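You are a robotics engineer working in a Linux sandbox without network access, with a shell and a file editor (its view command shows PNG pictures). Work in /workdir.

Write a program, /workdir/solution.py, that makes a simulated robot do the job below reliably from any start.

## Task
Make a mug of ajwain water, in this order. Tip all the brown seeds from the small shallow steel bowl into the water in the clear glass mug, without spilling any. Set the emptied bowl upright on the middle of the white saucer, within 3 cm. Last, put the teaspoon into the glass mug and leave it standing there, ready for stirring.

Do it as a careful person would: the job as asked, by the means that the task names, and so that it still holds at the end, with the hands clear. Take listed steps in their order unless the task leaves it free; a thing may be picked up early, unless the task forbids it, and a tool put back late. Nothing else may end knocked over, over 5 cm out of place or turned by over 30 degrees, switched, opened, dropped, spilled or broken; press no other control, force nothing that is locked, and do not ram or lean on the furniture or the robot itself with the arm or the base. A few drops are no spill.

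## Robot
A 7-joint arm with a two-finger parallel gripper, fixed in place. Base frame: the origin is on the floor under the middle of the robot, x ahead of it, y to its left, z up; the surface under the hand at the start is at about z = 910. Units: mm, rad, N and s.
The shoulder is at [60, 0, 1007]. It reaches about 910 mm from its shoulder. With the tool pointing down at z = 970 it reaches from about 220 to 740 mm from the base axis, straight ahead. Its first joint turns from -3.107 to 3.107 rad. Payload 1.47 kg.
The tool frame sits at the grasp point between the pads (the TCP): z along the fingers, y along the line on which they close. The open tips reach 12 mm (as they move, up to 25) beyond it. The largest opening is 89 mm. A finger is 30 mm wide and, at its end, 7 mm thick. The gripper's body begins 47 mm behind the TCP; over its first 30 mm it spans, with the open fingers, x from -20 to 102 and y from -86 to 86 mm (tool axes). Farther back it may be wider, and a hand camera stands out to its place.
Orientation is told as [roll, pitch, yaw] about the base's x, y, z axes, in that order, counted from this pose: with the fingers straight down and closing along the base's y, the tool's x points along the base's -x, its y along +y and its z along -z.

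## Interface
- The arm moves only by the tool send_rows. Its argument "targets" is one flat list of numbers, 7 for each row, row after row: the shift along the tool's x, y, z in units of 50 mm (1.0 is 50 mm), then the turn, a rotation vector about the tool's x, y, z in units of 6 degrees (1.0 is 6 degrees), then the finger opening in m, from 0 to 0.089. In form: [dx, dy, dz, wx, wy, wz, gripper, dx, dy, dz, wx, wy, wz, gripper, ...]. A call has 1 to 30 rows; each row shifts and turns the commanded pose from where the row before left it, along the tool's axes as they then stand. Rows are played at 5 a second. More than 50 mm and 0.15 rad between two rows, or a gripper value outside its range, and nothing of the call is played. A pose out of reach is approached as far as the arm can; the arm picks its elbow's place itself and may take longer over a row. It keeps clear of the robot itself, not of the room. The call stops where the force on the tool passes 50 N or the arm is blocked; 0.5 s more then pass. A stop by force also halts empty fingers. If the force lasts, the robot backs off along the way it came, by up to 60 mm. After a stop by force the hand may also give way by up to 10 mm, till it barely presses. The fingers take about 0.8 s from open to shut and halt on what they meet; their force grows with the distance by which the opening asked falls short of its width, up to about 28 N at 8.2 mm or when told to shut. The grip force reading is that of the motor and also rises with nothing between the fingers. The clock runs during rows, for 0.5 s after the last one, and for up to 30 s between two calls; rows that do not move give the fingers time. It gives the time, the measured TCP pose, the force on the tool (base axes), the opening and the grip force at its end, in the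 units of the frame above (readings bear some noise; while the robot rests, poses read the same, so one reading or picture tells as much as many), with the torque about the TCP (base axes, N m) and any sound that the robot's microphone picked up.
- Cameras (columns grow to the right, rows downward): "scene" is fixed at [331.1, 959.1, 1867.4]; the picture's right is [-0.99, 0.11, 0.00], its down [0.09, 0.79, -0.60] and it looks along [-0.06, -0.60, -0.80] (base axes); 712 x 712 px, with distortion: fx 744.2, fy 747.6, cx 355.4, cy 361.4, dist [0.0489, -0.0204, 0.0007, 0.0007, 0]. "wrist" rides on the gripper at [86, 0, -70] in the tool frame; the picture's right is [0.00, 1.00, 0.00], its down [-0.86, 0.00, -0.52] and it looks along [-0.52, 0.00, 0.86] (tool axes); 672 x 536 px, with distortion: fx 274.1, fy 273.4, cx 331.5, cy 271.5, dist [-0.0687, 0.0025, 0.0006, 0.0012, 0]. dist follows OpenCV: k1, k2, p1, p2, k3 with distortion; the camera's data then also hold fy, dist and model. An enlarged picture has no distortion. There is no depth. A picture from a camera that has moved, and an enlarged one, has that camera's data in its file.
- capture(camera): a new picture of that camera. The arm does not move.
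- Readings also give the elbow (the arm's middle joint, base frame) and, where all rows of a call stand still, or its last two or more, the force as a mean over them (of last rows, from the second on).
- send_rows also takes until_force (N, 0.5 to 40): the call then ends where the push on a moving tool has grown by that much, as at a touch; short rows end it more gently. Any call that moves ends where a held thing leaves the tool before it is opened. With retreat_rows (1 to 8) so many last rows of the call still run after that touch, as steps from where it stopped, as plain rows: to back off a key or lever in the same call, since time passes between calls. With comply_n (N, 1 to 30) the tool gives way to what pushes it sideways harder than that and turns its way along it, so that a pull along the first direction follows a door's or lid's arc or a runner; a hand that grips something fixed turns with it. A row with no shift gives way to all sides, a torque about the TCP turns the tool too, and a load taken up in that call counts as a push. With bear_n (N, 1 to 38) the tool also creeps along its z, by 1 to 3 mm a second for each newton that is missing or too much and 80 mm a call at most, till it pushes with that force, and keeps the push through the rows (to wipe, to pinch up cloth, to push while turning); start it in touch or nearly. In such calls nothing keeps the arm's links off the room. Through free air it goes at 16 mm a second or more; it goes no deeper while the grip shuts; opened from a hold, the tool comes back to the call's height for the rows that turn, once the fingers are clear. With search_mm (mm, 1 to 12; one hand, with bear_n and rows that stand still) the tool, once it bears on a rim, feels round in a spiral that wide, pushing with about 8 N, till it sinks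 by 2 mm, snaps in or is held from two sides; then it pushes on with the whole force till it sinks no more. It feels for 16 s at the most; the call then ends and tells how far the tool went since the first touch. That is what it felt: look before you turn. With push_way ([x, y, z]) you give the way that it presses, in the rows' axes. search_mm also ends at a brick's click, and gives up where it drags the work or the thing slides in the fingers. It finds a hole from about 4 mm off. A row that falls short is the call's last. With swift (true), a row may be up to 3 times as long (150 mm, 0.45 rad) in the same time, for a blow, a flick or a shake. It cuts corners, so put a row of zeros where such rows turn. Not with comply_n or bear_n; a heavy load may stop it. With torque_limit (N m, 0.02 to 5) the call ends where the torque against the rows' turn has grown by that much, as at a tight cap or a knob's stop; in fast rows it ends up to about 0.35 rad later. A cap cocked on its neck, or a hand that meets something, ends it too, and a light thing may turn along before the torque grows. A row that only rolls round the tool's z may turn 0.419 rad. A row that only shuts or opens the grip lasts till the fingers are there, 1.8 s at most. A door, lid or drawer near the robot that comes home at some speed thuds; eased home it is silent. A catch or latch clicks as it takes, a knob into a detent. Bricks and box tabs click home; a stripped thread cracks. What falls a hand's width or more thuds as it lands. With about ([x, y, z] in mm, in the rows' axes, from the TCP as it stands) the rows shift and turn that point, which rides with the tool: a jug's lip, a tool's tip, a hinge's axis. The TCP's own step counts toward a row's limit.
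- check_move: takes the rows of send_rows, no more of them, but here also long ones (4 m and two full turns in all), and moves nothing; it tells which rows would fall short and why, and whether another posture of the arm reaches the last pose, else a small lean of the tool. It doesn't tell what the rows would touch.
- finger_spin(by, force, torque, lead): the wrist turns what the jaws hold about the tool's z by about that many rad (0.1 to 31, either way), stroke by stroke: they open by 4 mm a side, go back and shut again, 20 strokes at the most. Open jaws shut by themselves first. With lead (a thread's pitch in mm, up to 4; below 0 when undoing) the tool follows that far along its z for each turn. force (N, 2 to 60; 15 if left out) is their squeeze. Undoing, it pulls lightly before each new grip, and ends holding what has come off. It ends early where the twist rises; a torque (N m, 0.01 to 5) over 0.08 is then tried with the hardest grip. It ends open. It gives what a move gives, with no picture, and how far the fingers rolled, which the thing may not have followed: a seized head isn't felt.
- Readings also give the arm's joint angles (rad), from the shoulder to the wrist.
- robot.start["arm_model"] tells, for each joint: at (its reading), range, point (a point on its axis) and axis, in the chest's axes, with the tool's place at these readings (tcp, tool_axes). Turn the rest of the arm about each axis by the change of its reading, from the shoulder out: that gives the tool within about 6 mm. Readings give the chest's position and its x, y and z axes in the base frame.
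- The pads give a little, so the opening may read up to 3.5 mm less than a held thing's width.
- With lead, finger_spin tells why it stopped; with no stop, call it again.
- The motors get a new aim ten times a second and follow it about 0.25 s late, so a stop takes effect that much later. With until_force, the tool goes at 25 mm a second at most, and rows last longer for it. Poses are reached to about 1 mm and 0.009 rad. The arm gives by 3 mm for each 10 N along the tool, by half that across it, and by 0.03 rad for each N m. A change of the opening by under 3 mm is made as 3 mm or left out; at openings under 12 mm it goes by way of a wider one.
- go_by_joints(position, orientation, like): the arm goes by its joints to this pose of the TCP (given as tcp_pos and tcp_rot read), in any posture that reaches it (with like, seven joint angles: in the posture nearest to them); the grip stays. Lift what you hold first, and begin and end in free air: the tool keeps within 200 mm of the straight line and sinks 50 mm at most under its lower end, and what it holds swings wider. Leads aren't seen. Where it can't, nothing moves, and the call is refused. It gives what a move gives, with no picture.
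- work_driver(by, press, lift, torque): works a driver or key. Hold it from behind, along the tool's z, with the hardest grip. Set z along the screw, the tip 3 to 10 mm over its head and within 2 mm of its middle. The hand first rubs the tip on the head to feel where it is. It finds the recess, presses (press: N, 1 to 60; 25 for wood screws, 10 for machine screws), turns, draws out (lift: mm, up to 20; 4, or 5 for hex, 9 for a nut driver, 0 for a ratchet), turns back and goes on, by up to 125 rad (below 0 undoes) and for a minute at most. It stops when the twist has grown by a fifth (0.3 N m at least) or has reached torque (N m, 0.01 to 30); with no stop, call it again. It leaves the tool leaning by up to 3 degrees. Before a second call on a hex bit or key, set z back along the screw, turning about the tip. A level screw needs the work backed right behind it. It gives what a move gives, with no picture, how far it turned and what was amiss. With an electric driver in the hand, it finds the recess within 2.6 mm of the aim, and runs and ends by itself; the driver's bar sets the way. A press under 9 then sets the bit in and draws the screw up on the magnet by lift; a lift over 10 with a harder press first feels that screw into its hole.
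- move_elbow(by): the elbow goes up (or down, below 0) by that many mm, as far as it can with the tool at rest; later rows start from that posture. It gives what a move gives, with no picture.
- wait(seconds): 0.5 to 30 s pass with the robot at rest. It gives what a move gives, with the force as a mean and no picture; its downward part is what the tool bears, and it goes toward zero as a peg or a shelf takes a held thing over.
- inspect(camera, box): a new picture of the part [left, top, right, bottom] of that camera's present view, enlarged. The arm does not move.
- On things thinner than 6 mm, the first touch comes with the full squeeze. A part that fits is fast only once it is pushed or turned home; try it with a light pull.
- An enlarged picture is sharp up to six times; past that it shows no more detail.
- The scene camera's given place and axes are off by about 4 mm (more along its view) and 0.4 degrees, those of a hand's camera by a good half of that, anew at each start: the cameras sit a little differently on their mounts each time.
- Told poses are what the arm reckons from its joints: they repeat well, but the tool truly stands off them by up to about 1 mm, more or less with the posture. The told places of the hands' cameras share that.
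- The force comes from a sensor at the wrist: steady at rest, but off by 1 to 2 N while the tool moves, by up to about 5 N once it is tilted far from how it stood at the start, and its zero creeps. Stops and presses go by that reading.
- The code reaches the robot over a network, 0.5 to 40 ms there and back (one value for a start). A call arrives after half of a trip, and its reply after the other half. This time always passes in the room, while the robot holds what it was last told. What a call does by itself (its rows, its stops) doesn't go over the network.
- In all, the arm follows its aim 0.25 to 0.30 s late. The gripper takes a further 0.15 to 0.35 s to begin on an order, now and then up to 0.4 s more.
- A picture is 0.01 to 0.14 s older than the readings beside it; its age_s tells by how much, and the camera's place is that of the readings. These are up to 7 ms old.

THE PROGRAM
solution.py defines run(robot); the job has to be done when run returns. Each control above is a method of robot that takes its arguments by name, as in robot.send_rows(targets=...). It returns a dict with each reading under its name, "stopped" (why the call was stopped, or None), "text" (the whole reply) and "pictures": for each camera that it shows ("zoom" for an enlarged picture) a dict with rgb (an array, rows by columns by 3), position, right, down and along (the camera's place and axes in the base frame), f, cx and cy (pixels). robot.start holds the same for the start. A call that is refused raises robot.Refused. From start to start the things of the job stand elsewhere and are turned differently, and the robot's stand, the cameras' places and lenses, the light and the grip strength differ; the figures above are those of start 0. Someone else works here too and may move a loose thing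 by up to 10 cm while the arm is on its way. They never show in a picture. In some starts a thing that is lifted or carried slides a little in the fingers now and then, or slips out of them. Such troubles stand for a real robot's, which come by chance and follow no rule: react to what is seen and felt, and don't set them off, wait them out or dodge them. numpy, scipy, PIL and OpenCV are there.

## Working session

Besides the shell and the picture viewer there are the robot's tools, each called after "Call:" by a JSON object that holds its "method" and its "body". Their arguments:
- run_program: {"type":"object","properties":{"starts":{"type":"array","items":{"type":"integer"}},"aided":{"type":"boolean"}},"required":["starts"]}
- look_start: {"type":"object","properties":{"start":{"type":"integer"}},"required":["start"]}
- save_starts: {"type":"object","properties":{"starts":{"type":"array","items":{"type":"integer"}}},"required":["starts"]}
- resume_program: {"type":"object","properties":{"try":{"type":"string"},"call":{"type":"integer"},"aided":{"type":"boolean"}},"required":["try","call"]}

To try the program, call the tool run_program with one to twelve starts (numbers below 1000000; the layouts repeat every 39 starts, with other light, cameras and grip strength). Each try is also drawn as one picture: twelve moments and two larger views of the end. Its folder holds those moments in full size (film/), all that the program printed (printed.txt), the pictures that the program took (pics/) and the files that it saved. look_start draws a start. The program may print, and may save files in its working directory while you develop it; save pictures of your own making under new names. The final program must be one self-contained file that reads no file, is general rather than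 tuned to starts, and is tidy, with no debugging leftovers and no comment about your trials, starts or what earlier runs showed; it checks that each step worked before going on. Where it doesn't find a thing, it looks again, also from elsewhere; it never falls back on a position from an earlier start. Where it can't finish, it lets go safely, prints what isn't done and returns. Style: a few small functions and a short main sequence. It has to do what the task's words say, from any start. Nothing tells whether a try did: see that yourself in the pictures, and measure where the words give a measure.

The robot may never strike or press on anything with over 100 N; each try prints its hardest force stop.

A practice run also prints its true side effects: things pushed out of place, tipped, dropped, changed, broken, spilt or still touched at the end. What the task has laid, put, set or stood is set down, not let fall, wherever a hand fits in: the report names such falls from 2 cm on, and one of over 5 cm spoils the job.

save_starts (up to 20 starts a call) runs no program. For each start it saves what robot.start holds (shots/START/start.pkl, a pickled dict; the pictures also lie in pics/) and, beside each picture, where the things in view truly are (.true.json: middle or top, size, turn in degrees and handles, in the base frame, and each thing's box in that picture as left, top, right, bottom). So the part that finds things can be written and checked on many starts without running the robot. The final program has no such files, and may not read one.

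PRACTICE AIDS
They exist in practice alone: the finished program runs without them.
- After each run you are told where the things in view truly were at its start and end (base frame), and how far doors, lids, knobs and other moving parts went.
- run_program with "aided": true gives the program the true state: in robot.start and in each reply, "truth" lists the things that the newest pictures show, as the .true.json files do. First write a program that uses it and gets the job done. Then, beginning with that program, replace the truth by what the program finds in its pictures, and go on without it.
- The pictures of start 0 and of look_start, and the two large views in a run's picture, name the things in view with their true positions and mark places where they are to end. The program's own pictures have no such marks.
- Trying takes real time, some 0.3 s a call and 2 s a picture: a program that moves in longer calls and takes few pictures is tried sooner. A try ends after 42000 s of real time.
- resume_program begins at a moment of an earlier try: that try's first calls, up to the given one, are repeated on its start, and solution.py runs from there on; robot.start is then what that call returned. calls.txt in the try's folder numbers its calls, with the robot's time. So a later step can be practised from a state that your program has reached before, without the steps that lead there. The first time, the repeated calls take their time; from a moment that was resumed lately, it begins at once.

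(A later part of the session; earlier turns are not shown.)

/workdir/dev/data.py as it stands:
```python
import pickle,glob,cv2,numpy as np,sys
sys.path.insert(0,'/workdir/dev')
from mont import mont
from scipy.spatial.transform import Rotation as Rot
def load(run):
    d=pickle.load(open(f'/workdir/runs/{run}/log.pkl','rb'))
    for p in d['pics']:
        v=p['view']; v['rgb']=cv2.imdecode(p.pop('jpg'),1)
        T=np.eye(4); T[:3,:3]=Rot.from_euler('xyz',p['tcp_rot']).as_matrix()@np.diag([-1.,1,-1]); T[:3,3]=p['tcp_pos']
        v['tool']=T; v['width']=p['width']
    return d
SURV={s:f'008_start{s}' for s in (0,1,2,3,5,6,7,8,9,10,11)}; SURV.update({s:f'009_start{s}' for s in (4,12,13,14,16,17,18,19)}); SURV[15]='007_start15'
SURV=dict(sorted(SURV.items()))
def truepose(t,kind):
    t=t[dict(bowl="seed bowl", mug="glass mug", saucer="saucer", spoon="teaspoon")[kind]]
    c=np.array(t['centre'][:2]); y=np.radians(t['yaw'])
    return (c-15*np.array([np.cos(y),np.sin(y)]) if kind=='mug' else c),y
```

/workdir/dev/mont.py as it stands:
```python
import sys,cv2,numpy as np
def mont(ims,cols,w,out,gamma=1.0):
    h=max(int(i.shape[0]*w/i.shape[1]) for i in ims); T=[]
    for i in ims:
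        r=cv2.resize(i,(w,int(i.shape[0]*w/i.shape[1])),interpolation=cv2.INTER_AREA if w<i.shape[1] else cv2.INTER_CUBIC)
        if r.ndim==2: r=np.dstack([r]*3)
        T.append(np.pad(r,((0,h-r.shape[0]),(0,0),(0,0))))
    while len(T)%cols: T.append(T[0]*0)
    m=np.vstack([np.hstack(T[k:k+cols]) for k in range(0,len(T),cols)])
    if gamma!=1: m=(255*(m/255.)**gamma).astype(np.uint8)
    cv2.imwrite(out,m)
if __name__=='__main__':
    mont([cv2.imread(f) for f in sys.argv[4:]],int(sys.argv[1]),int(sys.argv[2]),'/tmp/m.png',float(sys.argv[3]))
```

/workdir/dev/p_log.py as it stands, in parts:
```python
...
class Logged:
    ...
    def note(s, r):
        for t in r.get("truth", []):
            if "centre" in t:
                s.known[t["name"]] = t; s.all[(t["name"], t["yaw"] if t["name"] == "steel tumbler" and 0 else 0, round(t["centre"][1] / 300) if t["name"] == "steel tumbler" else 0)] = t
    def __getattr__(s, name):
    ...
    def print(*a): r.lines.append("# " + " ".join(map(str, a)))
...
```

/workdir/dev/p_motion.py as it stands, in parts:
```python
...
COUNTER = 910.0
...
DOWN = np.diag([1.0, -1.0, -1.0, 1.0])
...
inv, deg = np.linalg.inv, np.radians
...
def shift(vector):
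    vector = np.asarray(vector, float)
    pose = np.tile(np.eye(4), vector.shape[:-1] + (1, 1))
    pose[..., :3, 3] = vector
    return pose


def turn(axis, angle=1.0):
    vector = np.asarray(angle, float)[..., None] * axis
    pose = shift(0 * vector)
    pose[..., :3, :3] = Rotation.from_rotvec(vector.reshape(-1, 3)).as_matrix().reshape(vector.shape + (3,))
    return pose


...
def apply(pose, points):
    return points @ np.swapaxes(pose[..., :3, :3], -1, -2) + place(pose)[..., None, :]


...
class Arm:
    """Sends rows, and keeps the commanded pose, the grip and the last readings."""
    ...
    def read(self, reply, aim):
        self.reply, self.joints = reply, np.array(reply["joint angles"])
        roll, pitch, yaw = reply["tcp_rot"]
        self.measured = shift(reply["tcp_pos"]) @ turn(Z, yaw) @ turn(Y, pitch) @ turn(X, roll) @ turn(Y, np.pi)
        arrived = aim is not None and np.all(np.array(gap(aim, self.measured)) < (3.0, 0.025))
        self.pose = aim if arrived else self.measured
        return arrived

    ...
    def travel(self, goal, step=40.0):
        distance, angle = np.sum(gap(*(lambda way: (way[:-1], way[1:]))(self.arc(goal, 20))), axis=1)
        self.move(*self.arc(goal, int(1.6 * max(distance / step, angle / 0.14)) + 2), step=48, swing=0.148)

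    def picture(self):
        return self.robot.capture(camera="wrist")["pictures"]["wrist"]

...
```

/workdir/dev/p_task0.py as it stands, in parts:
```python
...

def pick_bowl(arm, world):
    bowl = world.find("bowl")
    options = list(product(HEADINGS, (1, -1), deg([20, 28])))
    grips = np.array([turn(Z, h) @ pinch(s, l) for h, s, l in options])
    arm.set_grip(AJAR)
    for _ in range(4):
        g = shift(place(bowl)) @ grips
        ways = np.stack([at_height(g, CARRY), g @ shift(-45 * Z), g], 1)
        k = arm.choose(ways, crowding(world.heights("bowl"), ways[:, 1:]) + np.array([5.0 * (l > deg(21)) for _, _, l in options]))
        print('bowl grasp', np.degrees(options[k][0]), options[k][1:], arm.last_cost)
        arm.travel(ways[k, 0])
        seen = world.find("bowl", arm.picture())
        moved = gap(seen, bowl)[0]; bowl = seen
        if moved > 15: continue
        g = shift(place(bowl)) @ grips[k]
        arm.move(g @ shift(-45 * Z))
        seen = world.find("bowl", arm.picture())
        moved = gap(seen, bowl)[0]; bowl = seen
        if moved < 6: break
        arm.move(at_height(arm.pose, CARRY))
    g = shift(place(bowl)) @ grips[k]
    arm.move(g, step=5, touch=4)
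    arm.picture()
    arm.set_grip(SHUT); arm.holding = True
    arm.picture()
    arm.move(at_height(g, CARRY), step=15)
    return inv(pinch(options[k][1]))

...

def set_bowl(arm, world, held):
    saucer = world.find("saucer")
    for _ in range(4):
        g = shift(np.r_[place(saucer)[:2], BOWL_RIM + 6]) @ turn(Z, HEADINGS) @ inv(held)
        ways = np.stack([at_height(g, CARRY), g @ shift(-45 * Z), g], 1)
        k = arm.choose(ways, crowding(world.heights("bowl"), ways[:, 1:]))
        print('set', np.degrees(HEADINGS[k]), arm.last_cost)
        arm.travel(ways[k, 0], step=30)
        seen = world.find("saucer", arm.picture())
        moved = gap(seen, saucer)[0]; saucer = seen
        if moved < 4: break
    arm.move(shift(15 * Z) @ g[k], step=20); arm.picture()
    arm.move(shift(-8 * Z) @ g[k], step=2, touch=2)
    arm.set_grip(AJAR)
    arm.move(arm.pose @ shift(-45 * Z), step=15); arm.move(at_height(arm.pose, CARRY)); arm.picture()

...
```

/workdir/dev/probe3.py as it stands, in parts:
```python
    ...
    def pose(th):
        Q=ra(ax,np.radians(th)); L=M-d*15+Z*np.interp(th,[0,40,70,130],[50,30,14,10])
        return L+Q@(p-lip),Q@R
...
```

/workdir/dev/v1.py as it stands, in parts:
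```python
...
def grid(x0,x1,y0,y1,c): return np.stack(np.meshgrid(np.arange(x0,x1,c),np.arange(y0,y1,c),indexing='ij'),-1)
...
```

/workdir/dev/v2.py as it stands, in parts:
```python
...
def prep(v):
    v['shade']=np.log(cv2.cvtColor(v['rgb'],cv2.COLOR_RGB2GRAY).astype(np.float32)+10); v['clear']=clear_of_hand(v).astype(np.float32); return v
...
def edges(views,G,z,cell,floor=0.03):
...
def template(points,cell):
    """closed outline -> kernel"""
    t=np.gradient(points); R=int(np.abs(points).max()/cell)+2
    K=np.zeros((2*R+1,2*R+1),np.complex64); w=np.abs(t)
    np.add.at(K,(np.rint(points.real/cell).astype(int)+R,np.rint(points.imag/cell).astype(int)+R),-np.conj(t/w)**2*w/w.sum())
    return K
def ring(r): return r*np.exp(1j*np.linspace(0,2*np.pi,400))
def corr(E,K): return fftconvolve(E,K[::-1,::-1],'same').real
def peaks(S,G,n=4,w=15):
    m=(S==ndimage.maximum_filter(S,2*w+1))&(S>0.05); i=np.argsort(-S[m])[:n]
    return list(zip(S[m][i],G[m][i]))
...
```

View /tmp/m.png

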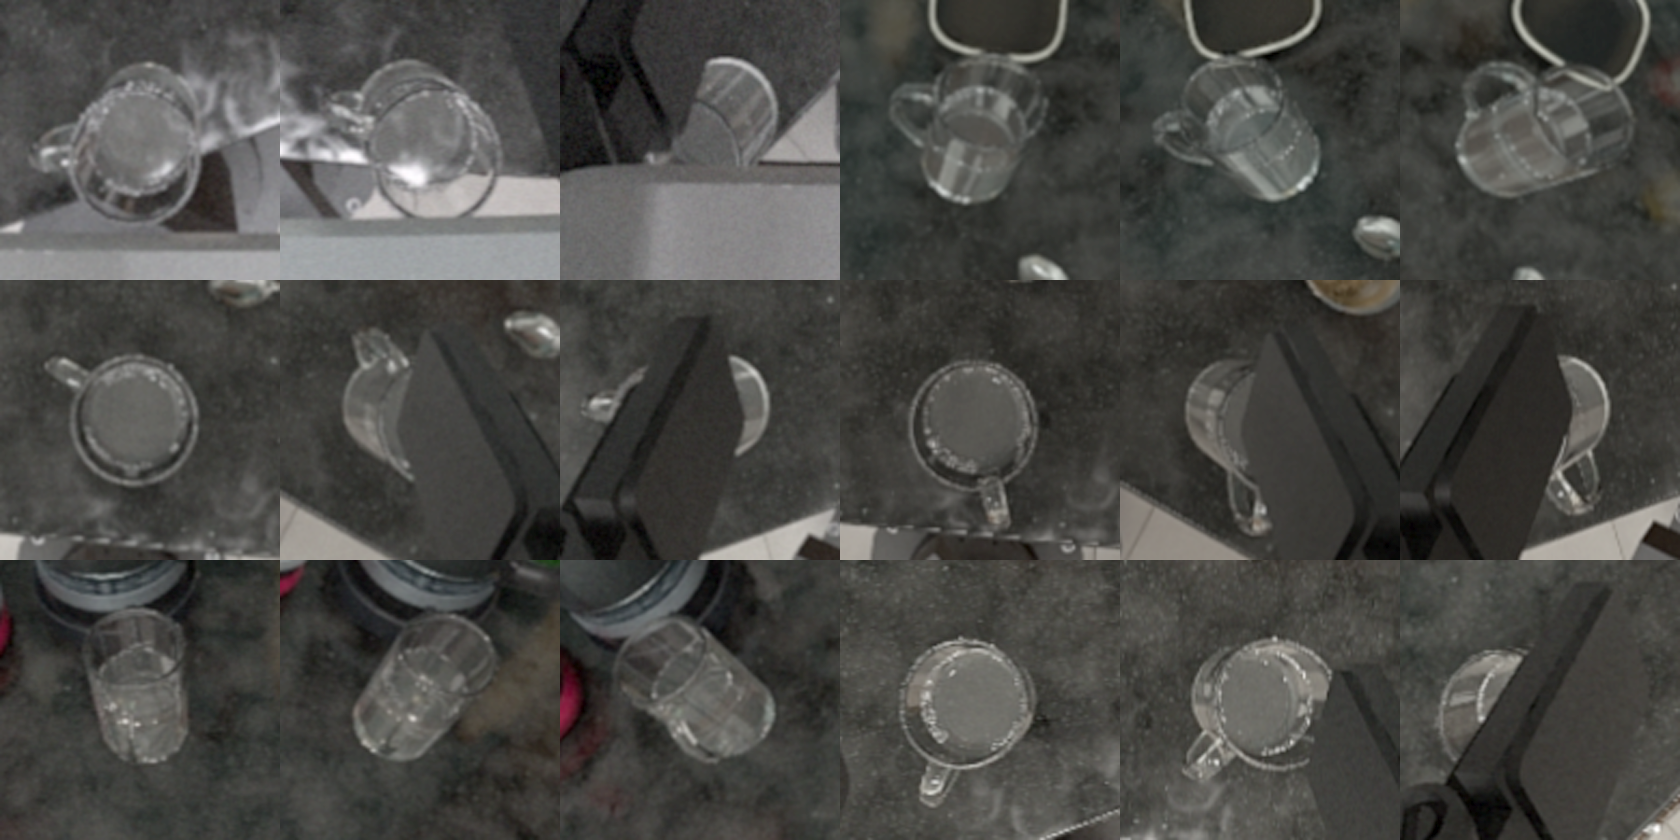

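```bash
cd /workdir; cat > /tmp/a.py <<'E'
import sys; sys.path.insert(0,'dev')
from v2 import *
import matplotlib
E
python3 /tmp/a.py 2>&1 | tail -1; cat > /tmp/a.py <<'E'
import sys; sys.path.insert(0,'dev')
from v2 import *
out=[]
Zs=np.arange(905,1012,3.); Rs=np.arange(20,48,1.)
Ks=[template(ring(r),1.) for r in Rs]
def rz(V,c,zr,rr):
    G=grid(-60,60,-60,60,1.)+c
    S=corr(edges(V,G,zr,1.,0.01),template(ring(rr),1.)); S=S[50:71,50:71]; i=np.unravel_index(S.argmax(),S.shape); G=G+np.array(i)-10
    A=[]
    for z in Zs:
        E=edges(V,G,z,1.,0.01); A.append([np.sum(E[60-len(K)//2:61+len(K)//2,60-len(K)//2:61+len(K)//2]*K).real for K in Ks])
    return np.array(A)[::-1]
M=[];T=[];B=[];SA=[]
for s in (0,1,2,3,5,6,7,8,9,10,11,15):
    d=load(SURV[s]); P=[p for p in d['pics'] if 'survey' in p['where']]; V=[prep(p['view']) for p in P]; t=P[-1]['truth']
    M.append(rz(V,truepose(t,'mug')[0],1000,37)); T.append(rz(V,np.array(t['steel tumbler']['centre'][:2]),1003,37)); B.append(rz(V,truepose(t,'bowl')[0],948.5,43))
ims=M[:9]+[np.mean(M,0),np.mean(T,0),np.mean(B,0)]
mont([cv2.resize(cv2.applyColorMap((np.clip(a/0.8,0,1)*255).astype(np.uint8),cv2.COLORMAP_JET),None,fx=8,fy=8,interpolation=0) for a in ims],6,224,'/tmp/m.png')
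np.set_printoptions(precision=2,suppress=True,linewidth=220)
m=np.mean(M,0)[::-1]; t=np.mean(T,0)[::-1]
for z,a,b in zip(Zs[::2],m[::2],t[::2]): print(z,Rs[a.argmax()],a.max().round(2),b[a.argmax()].round(2),'|',Rs[b.argmax()],b.max().round(2))
E
python3 /tmp/a.py
```

```text
ModuleNotFoundError: No module named 'matplotlib'Traceback (most recent call last):
  File "/tmp/a.py", line 16, in <module>
    M.append(rz(V,truepose(t,'mug')[0],1000,37)); T.append(rz(V,np.array(t['steel tumbler']['centre'][:2]),1003,37)); B.append(rz(V,truepose(t,'bowl')[0],948.5,43))
                                                                         ~^^^^^^^^^^^^^^^^^
KeyError: 'steel tumbler'
```

View /tmp/m.png

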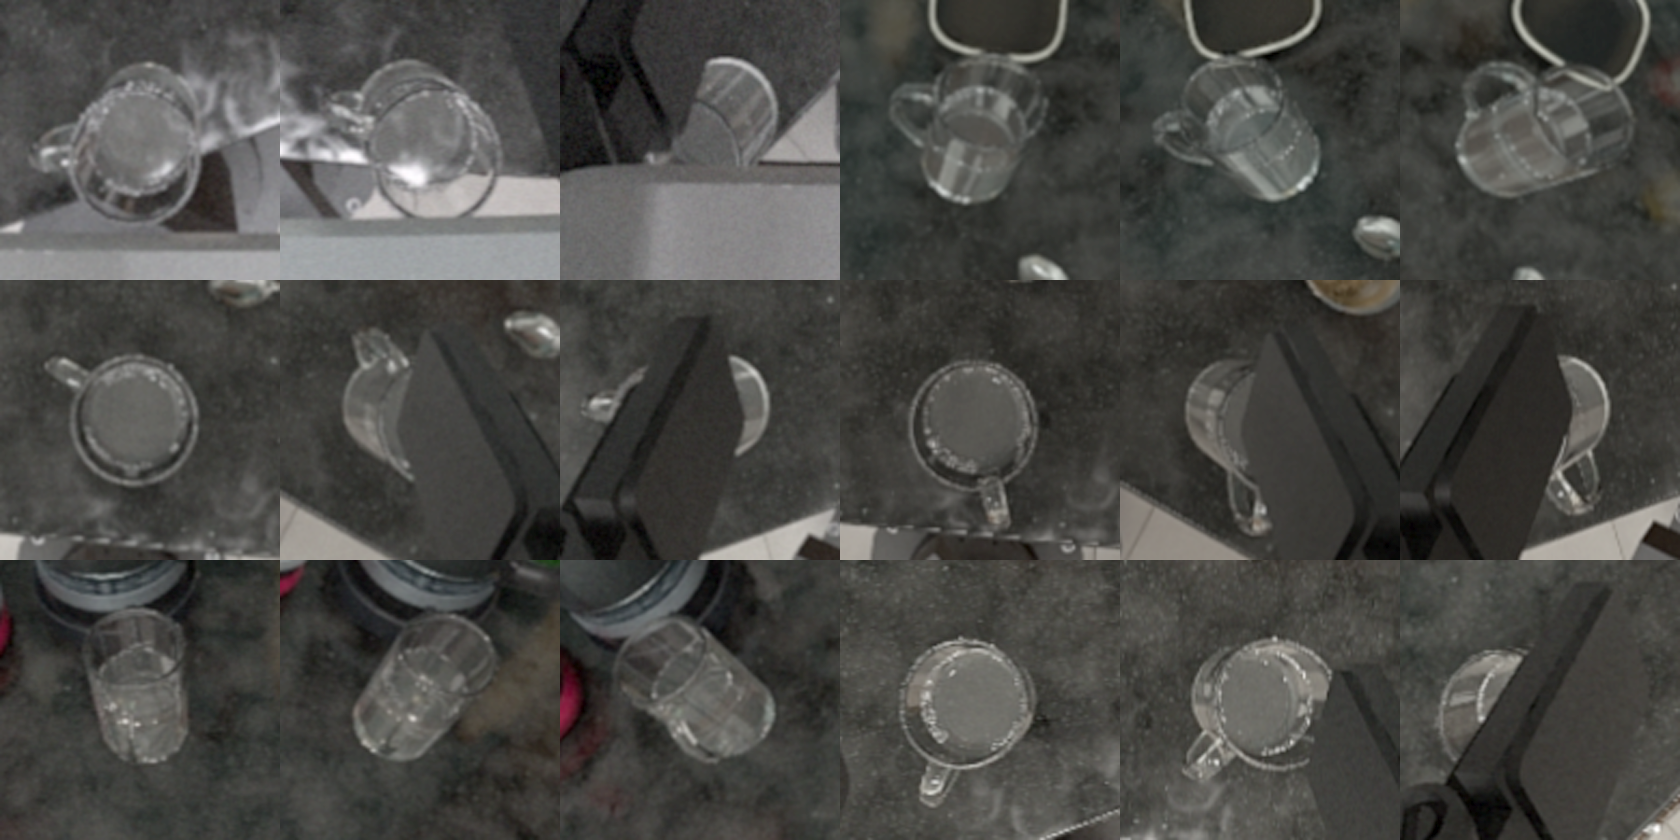

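```bash
cd /workdir; cat > dev/probe6.py <<'E'
def survey_pose(bearing, reach, tilt):
    return shift([60,0,0]) @ turn(Z, bearing) @ shift([reach, 0, COUNTER + 340]) @ turn(Y, -tilt) @ DOWN
def job(robot):
    arm = Arm(robot)
    fan = deg(np.arange(-50,101,25))
    here = np.arctan2(arm.pose[1,3], arm.pose[0,3]-60)
    arm.travel(survey_pose(np.clip(here, fan[0], deg(85)), 390, deg(42)))
    arm.read(arm.robot.move_elbow(by=200), arm.pose)
    def survey():
        for b in fan[::-1]:
            arm.travel(survey_pose(b, 390, deg(42))); arm.picture()
        for b in deg(np.arange(-35,86,30)):
            arm.travel(survey_pose(b, 290, deg(20))); arm.picture()
    survey()
E
cat dev/p_motion.py dev/probe6.py dev/p_log.py > solution.py
```

```text
(no output)
```

Call:
{"method": "run_program", "body": {"starts": [39,40,41,42,43,44,45,46,47,48], "aided": true}}

```text
start 39: the program ran to its end; ended at 31 s after 26 calls; force stops 0; side effects: none; picture: runs/010_start39/film.png
truly, at the start (base frame, mm): seed bowl middle [455.0, 293.0, 929.0], turned 157.0 degrees; glass mug middle [265.0, 366.0, 955.0], turned 163.0 degrees; saucer middle [145.0, 677.0, 920.0], turned -132.0 degrees; teaspoon middle [617.0, 47.0, 918.0], turned -163.0 degrees
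truly, at the end (base frame, mm): seed bowl middle [455.0, 293.0, 929.0], turned 157.0 degrees; glass mug middle [265.0, 366.0, 955.0], turned 163.0 degrees; saucer middle [145.0, 677.0, 920.0], turned -132.0 degrees; teaspoon middle [617.0, 47.0, 918.0], turned -163.0 degrees

start 40: the program ran to its end; ended at 38 s after 27 calls; force stops 0; side effects: none; picture: runs/010_start40/film.png
truly, at the start (base frame, mm): seed bowl middle [546.0, 550.0, 929.0], turned 162.0 degrees; glass mug middle [300.0, 315.0, 955.0], turned 107.0 degrees; saucer middle [128.0, 492.0, 920.0], turned 134.0 degrees; teaspoon middle [465.0, 290.0, 918.0], turned 140.0 degrees
truly, at the end (base frame, mm): seed bowl middle [546.0, 550.0, 929.0], turned 162.0 degrees; glass mug middle [300.0, 315.0, 955.0], turned 107.0 degrees; saucer middle [128.0, 492.0, 920.0], turned 134.0 degrees; teaspoon middle [465.0, 290.0, 918.0], turned 140.0 degrees

start 41: the program ran to its end; ended at 32 s after 26 calls; force stops 0; side effects: none; picture: runs/010_start41/film.png
truly, at the start (base frame, mm): seed bowl middle [662.0, 439.0, 929.0], turned 37.0 degrees; glass mug middle [248.0, 501.0, 955.0], turned 85.0 degrees; saucer middle [37.0, 634.0, 920.0], turned 27.0 degrees; teaspoon middle [471.0, 78.0, 918.0], turned 92.0 degrees
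truly, at the end (base frame, mm): seed bowl middle [662.0, 439.0, 929.0], turned 37.0 degrees; glass mug middle [248.0, 501.0, 955.0], turned 85.0 degrees; saucer middle [37.0, 634.0, 920.0], turned 27.0 degrees; teaspoon middle [471.0, 78.0, 918.0], turned 92.0 degrees

start 42: the program ran to its end; ended at 31 s after 26 calls; force stops 0; side effects: none; picture: runs/010_start42/film.png
truly, at the start (base frame, mm): seed bowl middle [332.0, 193.0, 929.0], turned -5.0 degrees; glass mug middle [449.0, 472.0, 955.0], turned -126.0 degrees; saucer middle [127.0, 559.0, 920.0], turned -45.0 degrees; teaspoon middle [568.0, 144.0, 918.0], turned -7.0 degrees; glass mug top [457.0, 484.0, 919.0], turned -126.0 degrees
truly, at the end (base frame, mm): seed bowl middle [332.0, 193.0, 929.0], turned -5.0 degrees; glass mug middle [449.0, 472.0, 955.0], turned -126.0 degrees; saucer middle [127.0, 559.0, 920.0], turned -45.0 degrees; teaspoon middle [568.0, 144.0, 918.0], turned -7.0 degrees; glass mug top [457.0, 484.0, 919.0], turned -126.0 degrees

start 43: the program ran to its end; ended at 33 s after 26 calls; force stops 0; side effects: none; picture: runs/010_start43/film.png
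truly, at the start (base frame, mm): seed bowl middle [552.0, 469.0, 929.0], turned 104.0 degrees; glass mug middle [314.0, 555.0, 955.0], turned 77.0 degrees; saucer middle [-1.0, 521.0, 920.0], turned -172.0 degrees; teaspoon middle [362.0, 156.0, 918.0], turned -141.0 degrees
truly, at the end (base frame, mm): seed bowl middle [552.0, 469.0, 929.0], turned 104.0 degrees; glass mug middle [314.0, 555.0, 955.0], turned 77.0 degrees; saucer middle [-1.0, 521.0, 920.0], turned -172.0 degrees; teaspoon middle [362.0, 156.0, 918.0], turned -141.0 degrees; glass mug top [311.0, 540.0, 919.0], turned 77.0 degrees

start 44: the program ran to its end; ended at 36 s after 27 calls; force stops 0; side effects: none; picture: runs/010_start44/film.png
truly, at the start (base frame, mm): seed bowl middle [525.0, 234.0, 929.0], turned 82.0 degrees; glass mug middle [461.0, 404.0, 955.0], turned -165.0 degrees; saucer middle [145.0, 526.0, 920.0], turned -56.0 degrees; teaspoon middle [668.0, -8.0, 918.0], turned 98.0 degrees
truly, at the end (base frame, mm): seed bowl middle [525.0, 234.0, 929.0], turned 82.0 degrees; glass mug middle [461.0, 404.0, 955.0], turned -165.0 degrees; saucer middle [145.0, 526.0, 920.0], turned -56.0 degrees; teaspoon middle [668.0, -8.0, 918.0], turned 98.0 degrees

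start 45: the program ran to its end; ended at 39 s after 27 calls; force stops 0; side effects: none; picture: runs/010_start45/film.png
truly, at the start (base frame, mm): seed bowl middle [616.0, 276.0, 929.0], turned -14.0 degrees; glass mug middle [365.0, 343.0, 955.0], turned 50.0 degrees; saucer middle [173.0, 313.0, 920.0], turned -141.0 degrees; teaspoon middle [667.0, -36.0, 918.0], turned -32.0 degrees; glass mug top [356.0, 332.0, 919.0], turned 50.0 degrees
truly, at the end (base frame, mm): seed bowl middle [616.0, 276.0, 929.0], turned -14.0 degrees; glass mug middle [365.0, 343.0, 955.0], turned 50.0 degrees; saucer middle [173.0, 313.0, 920.0], turned -141.0 degrees; teaspoon middle [667.0, -36.0, 918.0], turned -32.0 degrees; glass mug top [356.0, 332.0, 919.0], turned 50.0 degrees

start 46: the program ran to its end; ended at 37 s after 27 calls; force stops 0; side effects: none; picture: runs/010_start46/film.png
truly, at the start (base frame, mm): seed bowl middle [406.0, 384.0, 929.0], turned -2.0 degrees; glass mug middle [288.0, 284.0, 955.0], turned -115.0 degrees; saucer middle [19.0, 527.0, 920.0], turned 48.0 degrees; teaspoon middle [629.0, 166.0, 918.0], turned -85.0 degrees
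truly, at the end (base frame, mm): seed bowl middle [406.0, 384.0, 929.0], turned -2.0 degrees; glass mug middle [288.0, 284.0, 955.0], turned -115.0 degrees; saucer middle [19.0, 527.0, 920.0], turned 48.0 degrees; teaspoon middle [629.0, 166.0, 918.0], turned -85.0 degrees

start 47: the program ran to its end; ended at 31 s after 26 calls; force stops 0; side effects: none; picture: runs/010_start47/film.png
truly, at the start (base frame, mm): seed bowl middle [535.0, 386.0, 929.0], turned 84.0 degrees; glass mug middle [380.0, 228.0, 955.0], turned -177.0 degrees; saucer middle [25.0, 566.0, 920.0], turned 165.0 degrees; teaspoon middle [702.0, 37.0, 918.0], turned 35.0 degrees
truly, at the end (base frame, mm): seed bowl middle [535.0, 386.0, 929.0], turned 84.0 degrees; glass mug middle [380.0, 228.0, 955.0], turned -177.0 degrees; saucer middle [25.0, 566.0, 920.0], turned 165.0 degrees; teaspoon middle [702.0, 37.0, 918.0], turned 35.0 degrees

start 48: the program ran to its end; ended at 31 s after 26 calls; force stops 0; side effects: none; picture: runs/010_start48/film.png
truly, at the start (base frame, mm): seed bowl middle [356.0, 202.0, 929.0], turned 13.0 degrees; glass mug middle [516.0, 434.0, 955.0], turned -61.0 degrees; saucer middle [69.0, 535.0, 920.0], turned -112.0 degrees; teaspoon middle [614.0, 268.0, 918.0], turned -34.0 degrees; glass mug top [509.0, 447.0, 919.0], turned -61.0 degrees
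truly, at the end (base frame, mm): seed bowl middle [356.0, 202.0, 929.0], turned 13.0 degrees; glass mug middle [516.0, 434.0, 955.0], turned -61.0 degrees; saucer middle [69.0, 535.0, 920.0], turned -112.0 degrees; teaspoon middle [614.0, 268.0, 918.0], turned -34.0 degrees; glass mug top [509.0, 447.0, 919.0], turned -61.0 degrees
```

Call:
{"method": "run_program", "body": {"starts": [49,50,51,52,53,54,55,56,57,58], "aided": true}}

```text
start 49: the program ran to its end; ended at 31 s after 26 calls; force stops 0; side effects: none; picture: runs/011_start49/film.png
truly, at the start (base frame, mm): seed bowl middle [612.0, 417.0, 929.0], turned -177.0 degrees; glass mug middle [292.0, 331.0, 955.0], turned 79.0 degrees; saucer middle [126.0, 508.0, 920.0], turned 149.0 degrees; teaspoon middle [631.0, 261.0, 918.0], turned 47.0 degrees
truly, at the end (base frame, mm): seed bowl middle [612.0, 417.0, 929.0], turned -177.0 degrees; glass mug middle [292.0, 331.0, 955.0], turned 79.0 degrees; saucer middle [126.0, 508.0, 920.0], turned 149.0 degrees; teaspoon middle [631.0, 261.0, 918.0], turned 47.0 degrees

start 50: the program ran to its end; ended at 35 s after 27 calls; force stops 0; side effects: none; picture: runs/011_start50/film.png
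truly, at the start (base frame, mm): seed bowl middle [358.0, 539.0, 929.0], turned 100.0 degrees; glass mug middle [418.0, 233.0, 955.0], turned 167.0 degrees; saucer middle [83.0, 482.0, 920.0], turned 130.0 degrees; teaspoon middle [508.0, 328.0, 918.0], turned -19.0 degrees
truly, at the end (base frame, mm): seed bowl middle [358.0, 539.0, 929.0], turned 100.0 degrees; glass mug middle [418.0, 233.0, 955.0], turned 167.0 degrees; saucer middle [83.0, 482.0, 920.0], turned 130.0 degrees; teaspoon middle [508.0, 328.0, 918.0], turned -19.0 degrees

start 51: the program ran to its end; ended at 31 s after 26 calls; force stops 0; side effects: none; picture: runs/011_start51/film.png
truly, at the start (base frame, mm): seed bowl middle [408.0, 203.0, 929.0], turned 80.0 degrees; glass mug middle [389.0, 574.0, 955.0], turned -82.0 degrees; saucer middle [252.0, 446.0, 920.0], turned 60.0 degrees; teaspoon middle [337.0, 266.0, 918.0], turned -136.0 degrees
truly, at the end (base frame, mm): seed bowl middle [408.0, 203.0, 929.0], turned 80.0 degrees; glass mug middle [389.0, 574.0, 955.0], turned -82.0 degrees; saucer middle [252.0, 446.0, 920.0], turned 60.0 degrees; teaspoon middle [337.0, 266.0, 918.0], turned -136.0 degrees; glass mug top [387.0, 589.0, 919.0], turned -82.0 degrees

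start 52: the program ran to its end; ended at 39 s after 27 calls; force stops 0; side effects: none; picture: runs/011_start52/film.png
truly, at the start (base frame, mm): seed bowl middle [721.0, -32.0, 929.0], turned 38.0 degrees; glass mug middle [586.0, 122.0, 955.0], turned 66.0 degrees; saucer middle [356.0, 148.0, 920.0], turned -160.0 degrees; teaspoon middle [448.0, -361.0, 918.0], turned 22.0 degrees; glass mug top [580.0, 108.0, 919.0], turned 66.0 degrees
truly, at the end (base frame, mm): seed bowl middle [721.0, -32.0, 929.0], turned 38.0 degrees; glass mug middle [586.0, 122.0, 955.0], turned 66.0 degrees; saucer middle [356.0, 148.0, 920.0], turned -160.0 degrees; teaspoon middle [448.0, -361.0, 918.0], turned 22.0 degrees; glass mug top [580.0, 108.0, 919.0], turned 66.0 degrees
truly, parts that move: grinder dial turns from 0 (shut) to 144 (open) degrees: 0 at the start, 0 to 0 on the way, 0 at the end

start 53: the program ran to its end; ended at 36 s after 27 calls; force stops 0; side effects: none; picture: runs/011_start53/film.png
truly, at the start (base frame, mm): seed bowl middle [655.0, 393.0, 929.0], turned -155.0 degrees; glass mug middle [399.0, 388.0, 955.0], turned -149.0 degrees; saucer middle [186.0, 475.0, 920.0], turned -104.0 degrees; teaspoon middle [670.0, 215.0, 918.0], turned -28.0 degrees
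truly, at the end (base frame, mm): seed bowl middle [655.0, 393.0, 929.0], turned -155.0 degrees; glass mug middle [399.0, 388.0, 955.0], turned -149.0 degrees; saucer middle [186.0, 475.0, 920.0], turned -104.0 degrees; teaspoon middle [670.0, 215.0, 918.0], turned -28.0 degrees; glass mug top [411.0, 396.0, 919.0], turned -149.0 degrees

start 54: the program ran to its end; ended at 31 s after 26 calls; force stops 0; side effects: none; picture: runs/011_start54/film.png
truly, at the start (base frame, mm): seed bowl middle [573.0, 441.0, 929.0], turned -171.0 degrees; glass mug middle [335.0, 276.0, 955.0], turned 160.0 degrees; saucer middle [165.0, 462.0, 920.0], turned 146.0 degrees; teaspoon middle [568.0, 168.0, 918.0], turned -149.0 degrees
truly, at the end (base frame, mm): seed bowl middle [573.0, 441.0, 929.0], turned -171.0 degrees; glass mug middle [335.0, 276.0, 955.0], turned 160.0 degrees; saucer middle [165.0, 462.0, 920.0], turned 146.0 degrees; teaspoon middle [568.0, 168.0, 918.0], turned -149.0 degrees

start 55: the program ran to its end; ended at 38 s after 27 calls; force stops 0; side effects: none; picture: runs/011_start55/film.png
truly, at the start (base frame, mm): seed bowl middle [711.0, 403.0, 929.0], turned -151.0 degrees; glass mug middle [507.0, 637.0, 955.0], turned -136.0 degrees; saucer middle [280.0, 595.0, 920.0], turned -134.0 degrees; teaspoon middle [557.0, 317.0, 918.0], turned 163.0 degrees; glass mug top [518.0, 647.0, 919.0], turned -136.0 degrees
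truly, at the end (base frame, mm): seed bowl middle [711.0, 403.0, 929.0], turned -151.0 degrees; glass mug middle [507.0, 637.0, 955.0], turned -136.0 degrees; saucer middle [280.0, 595.0, 920.0], turned -134.0 degrees; teaspoon middle [557.0, 317.0, 918.0], turned 163.0 degrees; glass mug top [518.0, 647.0, 919.0], turned -136.0 degrees

start 56: the program ran to its end; ended at 38 s after 27 calls; force stops 0; side effects: none; picture: runs/011_start56/film.png
truly, at the start (base frame, mm): seed bowl middle [457.0, -55.0, 929.0], turned 94.0 degrees; glass mug middle [718.0, -77.0, 955.0], turned 75.0 degrees; saucer middle [377.0, 166.0, 920.0], turned 133.0 degrees; teaspoon middle [571.0, -180.0, 918.0], turned 41.0 degrees; glass mug top [714.0, -91.0, 919.0], turned 75.0 degrees; steel tumbler middle [625.0, -330.0, 957.0], turned -90.0 degrees
truly, at the end (base frame, mm): seed bowl middle [457.0, -55.0, 929.0], turned 94.0 degrees; glass mug middle [718.0, -77.0, 955.0], turned 75.0 degrees; saucer middle [377.0, 166.0, 920.0], turned 133.0 degrees; teaspoon middle [571.0, -180.0, 918.0], turned 41.0 degrees; glass mug top [714.0, -91.0, 919.0], turned 75.0 degrees
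truly, parts that move: grinder dial turns from 0 (shut) to 144 (open) degrees: 0 at the start, 0 to 0 on the way, 0 at the end

start 57: the program ran to its end; ended at 38 s after 27 calls; force stops 0; side effects: none; picture: runs/011_start57/film.png
truly, at the start (base frame, mm): seed bowl middle [489.0, 248.0, 929.0], turned 68.0 degrees; glass mug middle [292.0, 169.0, 955.0], turned 121.0 degrees; saucer middle [358.0, 411.0, 920.0], turned 17.0 degrees; teaspoon middle [489.0, 88.0, 918.0], turned 115.0 degrees; glass mug top [300.0, 156.0, 919.0], turned 121.0 degrees
truly, at the end (base frame, mm): seed bowl middle [489.0, 248.0, 929.0], turned 68.0 degrees; glass mug middle [292.0, 169.0, 955.0], turned 121.0 degrees; saucer middle [358.0, 411.0, 920.0], turned 17.0 degrees; teaspoon middle [489.0, 88.0, 918.0], turned 115.0 degrees

start 58: the program ran to its end; ended at 32 s after 26 calls; force stops 0; side effects: none; picture: runs/011_start58/film.png
truly, at the start (base frame, mm): seed bowl middle [327.0, 291.0, 929.0], turned -101.0 degrees; glass mug middle [453.0, 496.0, 955.0], turned -67.0 degrees; saucer middle [93.0, 624.0, 920.0], turned 176.0 degrees; teaspoon middle [542.0, 142.0, 918.0], turned 69.0 degrees; glass mug top [447.0, 509.0, 919.0], turned -67.0 degrees
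truly, at the end (base frame, mm): seed bowl middle [327.0, 291.0, 929.0], turned -101.0 degrees; glass mug middle [453.0, 496.0, 955.0], turned -67.0 degrees; saucer middle [93.0, 624.0, 920.0], turned 176.0 degrees; teaspoon middle [542.0, 142.0, 918.0], turned 69.0 degrees; glass mug top [447.0, 509.0, 919.0], turned -67.0 degrees
```

```bash
cd /workdir; cat >> dev/data.py <<'E'
S2={s:f'{"010" if s<49 else "011"}_start{s}' for s in range(39,59)}
E
cat > /tmp/a.py <<'E'
import sys; sys.path.insert(0,'dev')
from v2 import *
Zs=np.arange(905,1012,3.); Rs=np.arange(20,48,1.)
Ks=[template(ring(r),1.) for r in Rs]
def rz(V,c,zr,rr):
    G=grid(-60,60,-60,60,1.)+c
    S=corr(edges(V,G,zr,1.,0.01),template(ring(rr),1.)); S=S[50:71,50:71]; i=np.unravel_index(S.argmax(),S.shape); G=G+np.array(i)-10
    A=[]
    for z in Zs:
        E=edges(V,G,z,1.,0.01); A.append([np.sum(E[60-len(K)//2:61+len(K)//2,60-len(K)//2:61+len(K)//2]*K).real for K in Ks])
    return np.array(A)[::-1]
M=[];T=[];B=[];SA=[]
for s in S2:
    d=load(S2[s]); P=[p for p in d['pics'] if 'survey' in p['where']]; V=[prep(p['view']) for p in P]; t=P[-1]['truth']
    M.append(rz(V,truepose(t,'mug')[0],1000,37)); B.append(rz(V,truepose(t,'bowl')[0],948.5,43))
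    if 'steel tumbler' in t: T.append(rz(V,np.array(t['steel tumbler']['centre'][:2]),1003,37))
print(len(T))
ims=M[:15]+[np.mean(M,0),np.mean(T,0),np.mean(B,0)]
mont([cv2.resize(cv2.applyColorMap((np.clip(a/0.8,0,1)*255).astype(np.uint8),cv2.COLORMAP_JET),None,fx=6,fy=6,interpolation=0) for a in ims],9,168,'/tmp/m.png')
np.set_printoptions(precision=2,suppress=True,linewidth=220)
m=np.mean(M,0)[::-1]; t=np.mean(T,0)[::-1]; bb=np.mean(B,0)[::-1]
for z,a,b,c in zip(Zs[::2],m[::2],t[::2],bb[::2]): print(z,Rs[a.argmax()],a.max().round(2),b[a.argmax()].round(2),'|',Rs[b.argmax()],b.max().round(2),'|',Rs[c.argmax()],c.max().round(2))
E
python3 /tmp/a.py
```

```text
16
905.0 32.0 0.34 0.09 | 26.0 0.19 | 41.0 0.2
911.0 36.0 0.42 0.09 | 28.0 0.19 | 43.0 0.24
917.0 38.0 0.46 0.1 | 29.0 0.17 | 45.0 0.31
923.0 39.0 0.47 0.09 | 28.0 0.12 | 40.0 0.4
929.0 39.0 0.45 0.07 | 29.0 0.1 | 37.0 0.51
935.0 39.0 0.34 0.03 | 30.0 0.1 | 41.0 0.6
941.0 33.0 0.25 0.07 | 30.0 0.12 | 42.0 0.69
947.0 28.0 0.25 0.08 | 30.0 0.1 | 44.0 0.89
953.0 39.0 0.26 -0.12 | 30.0 0.05 | 43.0 0.72
959.0 39.0 0.33 -0.15 | 30.0 -0.03 | 39.0 0.44
965.0 36.0 0.41 -0.12 | 20.0 -0.05 | 34.0 0.29
971.0 33.0 0.32 -0.07 | 20.0 -0.02 | 33.0 0.19
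977.0 27.0 0.25 -0.01 | 47.0 0.12 | 25.0 0.12
983.0 24.0 0.24 0.12 | 45.0 0.25 | 34.0 0.07
989.0 39.0 0.31 0.4 | 38.0 0.41 | 40.0 0.04
995.0 38.0 0.51 0.51 | 34.0 0.77 | 30.0 0.03
1001.0 37.0 0.61 0.74 | 38.0 0.78 | 31.0 0.03
1007.0 33.0 0.36 0.45 | 37.0 0.56 | 23.0 0.04
```

View /tmp/m.png

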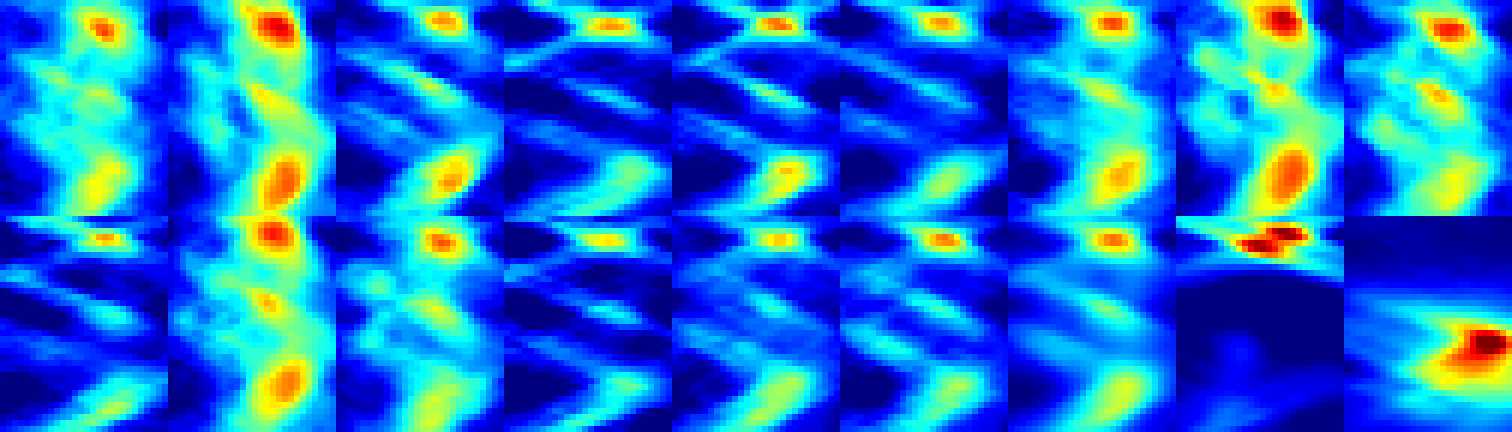

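```bash
cd /workdir; cat > /tmp/a.py <<'E'
import sys; sys.path.insert(0,'dev')
from data import *
from p_motion import *
np.set_printoptions(precision=0,suppress=True,linewidth=200)
for s in (0,1,2,5,6,7,8,10,11,15):
    d=load(SURV[s]); print(s,end=' ')
    for p in d['pics']:
        if p['width']<12 and 'spoon' in p['where']:
            b=p['truth']['teaspoon']; print(p['n'],apply(inv(p['view']['tool']),np.array([b['centre']]))[0],p['width'],end='| ')
    print()
E
python3 /tmp/a.py; grep -n -A12 "# spoon" runs/008_start8/log.txt | cut -c1-210 | grep -v PIC | tail -22
```

```text
0 61 [26.  0. 24.] 8.9| 63 [26. -0. 25.] 8.9| 
1 60 [24.  1. 38.] 8.8| 62 [24. -0. 38.] 8.8| 66 [23.  0. 37.] 8.8| 68 [23.  0. 37.] 8.8| 71 [23.  0. 37.] 8.8| 
2 61 [22. -1. 38.] 8.8| 63 [22. -0. 38.] 8.8| 67 [22. -1. 38.] 8.8| 69 [22. -1. 38.] 8.8| 72 [22.  0. 38.] 8.8| 
5 60 [24.  0. 38.] 8.8| 62 [24. -0. 38.] 8.8| 
6 59 [23.  1. 38.] 8.9| 61 [23.  1. 38.] 8.9| 65 [23.  0. 38.] 8.9| 67 [23.  1. 38.] 8.9| 70 [23. -0. 37.] 8.9| 
7 60 [28.  0. 13.] 7.7| 62 [28. -1. 13.] 7.7| 66 [28. -0. 12.] 7.7| 68 [28. -0. 13.] 7.7| 71 [27. -0. 12.] 7.7| 
8 61 [23.  0. 38.] 8.8| 63 [23.  0. 39.] 8.8| 81 [24. -1. 38.] 8.8| 83 [23. -0. 38.] 8.8| 87 [24.  0. 39.] 8.8| 89 [24.  0. 38.] 8.8| 92 [25. -3. 34.] 2.8| 
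10 60 [24. -0. 39.] 8.8| 62 [24.  0. 39.] 8.8| 66 [24. -1. 40.] 8.8| 68 [24. -1. 39.] 8.8| 71 [25. -1. 39.] 8.8| 
11 60 [20. -1. 44.] 8.8| 62 [19. -0. 44.] 8.8| 66 [18. -1. 44.] 8.8| 68 [19. -0. 44.] 8.8| 71 [19. -0. 43.] 8.8| 
15 67 [33.  1. 14.] 8.4| 69 [33.  2. 15.] 8.4| 89 [31. -0. 17.] 9.1| 91 [31. -0. 18.] 9.1| 95 [31. -0. 18.] 8.8| 97 [30.  0. 16.] 8.8| 100 [31.  0. 17.] 8.8| 
51:# spoon [30.  0.] 0.49285022464104705
52-52 travel<pick_spoon t=85.3 p=[556.6, 112.1, 1064.7] F=[1.2, 0.0, -0.2] w=28.0 ff=0.0 q=[0.41, -0.09, -0.32, 1.95, 0.39, 1.08, -1.35] 
53-53 travel<pick_spoon t=88.2 p=[669.7, 15.4, 1059.4] F=[1.5, -0.2, -0.4] w=28.0 ff=0.1 q=[0.3, 0.16, -0.4, 1.76, 0.5, 0.89, -0.95] 
55-55 pick_spoon t=89.5 p=[669.0, 15.7, 969.0] F=[1.2, 0.1, -0.4] w=28.0 ff=0.1 q=[0.35, 0.23, -0.43, 1.92, 0.67, 0.69, -1.11] 
57-57 pick_spoon t=90.7 p=[669.1, 16.1, 947.4] F=[1.6, -0.2, -0.5] w=28.0 ff=0.1 q=[0.34, 0.26, -0.41, 1.94, 0.71, 0.65, -1.16] 
58-58 pick_spoon t=92.8 p=[669.6, 15.6, 939.6] F=[1.5, 0.2, -0.1] w=28.0 ff=0.7 q=[0.33, 0.28, -0.4, 1.94, 0.73, 0.64, -1.18] ['stopped in row 7: the force on the tool changed by as much as was asked; the comma
60-60 set_grip<pick_spoon t=94.8 p=[669.6, 15.5, 939.7] F=[1.6, -0.2, -0.2] w=8.8 ff=27.8 q=[0.33, 0.28, -0.4, 1.94, 0.73, 0.64, -1.18] 
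62-62 pick_spoon t=97.2 p=[669.7, 15.4, 1060.0] F=[1.7, -0.1, -0.9] w=8.8 ff=27.2 q=[0.34, 0.16, -0.44, 1.76, 0.52, 0.89, -0.96] 
--
73:# spoon [30.  0.] 0.09744795330694084
74-73 travel<pick_spoon t=104.8 p=[621.6, 13.8, 1060.0] F=[1.5, 0.4, -0.4] w=28.0 ff=0.0 q=[0.32, 0.01, -0.42, 1.91, 0.49, 0.91, -1.07] 
76-75 pick_spoon t=106.1 p=[621.7, 13.5, 969.4] F=[1.3, 0.1, -0.2] w=28.0 ff=0.0 q=[0.31, 0.09, -0.4, 2.06, 0.65, 0.71, -1.25] 
78-77 pick_spoon t=107.3 p=[621.5, 14.3, 946.8] F=[1.5, -0.2, -0.3] w=28.0 ff=0.2 q=[0.3, 0.13, -0.39, 2.09, 0.7, 0.67, -1.3] 
79-78 pick_spoon t=109.3 p=[621.8, 14.3, 939.4] F=[1.7, 0.1, 0.1] w=28.0 ff=0.0 q=[0.3, 0.14, -0.38, 2.09, 0.72, 0.66, -1.32] ['stopped in row 7: the force on the tool changed by as much as was asked; the comma
81-80 set_grip<pick_spoon t=111.4 p=[621.8, 14.2, 939.4] F=[1.6, -0.2, -0.3] w=8.8 ff=28.0 q=[0.3, 0.14, -0.38, 2.09, 0.72, 0.66, -1.32] 
83-82 pick_spoon t=113.8 p=[621.3, 14.2, 1060.2] F=[1.6, -0.2, -0.6] w=8.8 ff=27.8 q=[0.29, 0.01, -0.4, 1.91, 0.5, 0.92, -1.09] 
85-# stand [120.  25.] 0.2421950012139484
```

```bash
cd /workdir; cat > /tmp/a.py <<'E'
import sys; sys.path.insert(0,'dev')
from v2 import *
np.set_printoptions(precision=1,suppress=True,linewidth=200)
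for s in (0,1,2,3,5,6,7,8,9,10,11,15):
    d=load(SURV[s]); o=f'{s:2d}'
    for kind,w,L,n in (('bowl','pick_bowl',[(948.5,43.5)],2),('mug','pour',[(1000,37),(920,38)],3),('saucer','set_bowl',[(930,74.5)],1)):
        o+=' | '+kind
        for p in [p for p in d['pics'] if p['where']==w][:n]:
            v=prep(p['view']); c,_=truepose(p['truth'],kind); G=grid(-170,170,-170,170,1.)+c
            S=np.mean([corr(edges([v,v],G,z,1.,0.01),template(ring(r),1.)) for z,r in L],0); (a,q),*rest=peaks(S,G,2)+[(0,0),(0,0)]
            if a: o+=f" {a:.2f}/{rest[0][0]:.2f}{(np.r_[q-c,0]@v['tool'][:3,:3])[:2]}"
    print(o)
E
python3 /tmp/a.py
```

```text
 0 | bowl 0.82/0.31[ 0.5 -0.8] 0.75/0.29[-0.9 -0.5] | mug 0.27/0.26[-7.8 -4.2] 0.34/0.31[ 3.6 -1.9] 0.49/0.25[ 3.3 -2.8] | saucer 0.74/0.42[4.  0.9]
 1 | bowl 0.95/0.46[ 3.5 -0.7] 0.84/0.80[-76.4  90.3] | mug 0.14/0.14[-40.4 124.4] 0.34/0.27[-0.  -3.8] 0.39/0.31[ 1.  -2.8] | saucer 0.75/0.26[0. 0.]
 2 | bowl 0.97/0.68[0.4 1.3] 0.75/0.73[ 2.7 -0.7] | mug 0.35/0.25[ 1.4 -2.3] 0.44/0.30[ 0.7 -1.1] | saucer 0.72/0.29[-2.4  2. ]
 3 | bowl 0.93/0.30[-0.7 -2. ] 0.73/0.26[-1.4 -1.3] | mug 0.10/0.09[-180.3    2.8] 0.45/0.24[ 1.4 -0. ] 0.54/0.32[-0.  -2.7] | saucer
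 5 | bowl 0.95/0.26[1.7 1.4] 0.75/0.28[ 2.2 -0.4] | mug 0.17/0.16[ -85.9 -115.3] 0.38/0.26[1.7 0.9] 0.39/0.24[ 1.4 -0.3] | saucer 0.76/0.25[-1.6  4.5]
 6 | bowl 0.96/0.32[ 2.  -0.9] 0.79/0.29[-0.   0.9] | mug 0.30/0.19[-52.2 122.3] 0.33/0.26[ 6.  -3.8] 0.40/0.34[2.  1.9] | saucer 0.79/0.29[ 2.7 -2.3]
 7 | bowl 0.84/0.28[-0.3 -3.4] 0.76/0.28[-0.4 -1.3] | mug 0.22/0.21[  21.5 -100. ] 0.36/0.33[ 1.  -0.9] 0.44/0.33[ 2.  -2.8] | saucer 0.70/0.27[ 0.7 -2. ]
 8 | bowl 0.96/0.32[ 3.  -3.2] 0.79/0.40[ 3.9 -2.9] | mug 0.41/0.20[ 5.6 -1.5] 0.34/0.31[ 5.  -3.8] 0.40/0.30[ 4. -0.] | saucer 0.74/0.29[ 3.5 -1.9]
 9 | bowl 0.90/0.30[ 1.4 -1.3] 0.75/0.28[2.1 0.7] | mug 0.10/0.09[-190.2  -18.8] | saucer
10 | bowl 0.98/0.58[1.7 1.4] 0.80/0.74[1.4 2.3] | mug 0.18/0.16[-68.1 133.8] 0.50/0.28[ 0.4 -2.1] 0.41/0.29[0.8 2.7] | saucer 0.73/0.27[ 2.2 -0.4]
11 | bowl 0.95/0.21[-2.6 -1.4] 0.80/0.26[-3.1 -0.6] | mug 0.09/0.07[165.6 -35.3] 0.39/0.22[1. 0.] 0.43/0.28[-1.   3.8] | saucer 0.74/0.36[-1.2  1.8]
15 | bowl 0.98/0.50[ 1.2 -0.7] 0.80/0.59[ 1.5 -1.6] | mug 0.30/0.24[6.4 6.5] 0.31/0.23[ 2.  -3.8] 0.49/0.33[-0.  -0.9] | saucer 0.76/0.31[ 1.9 -1.2]
```

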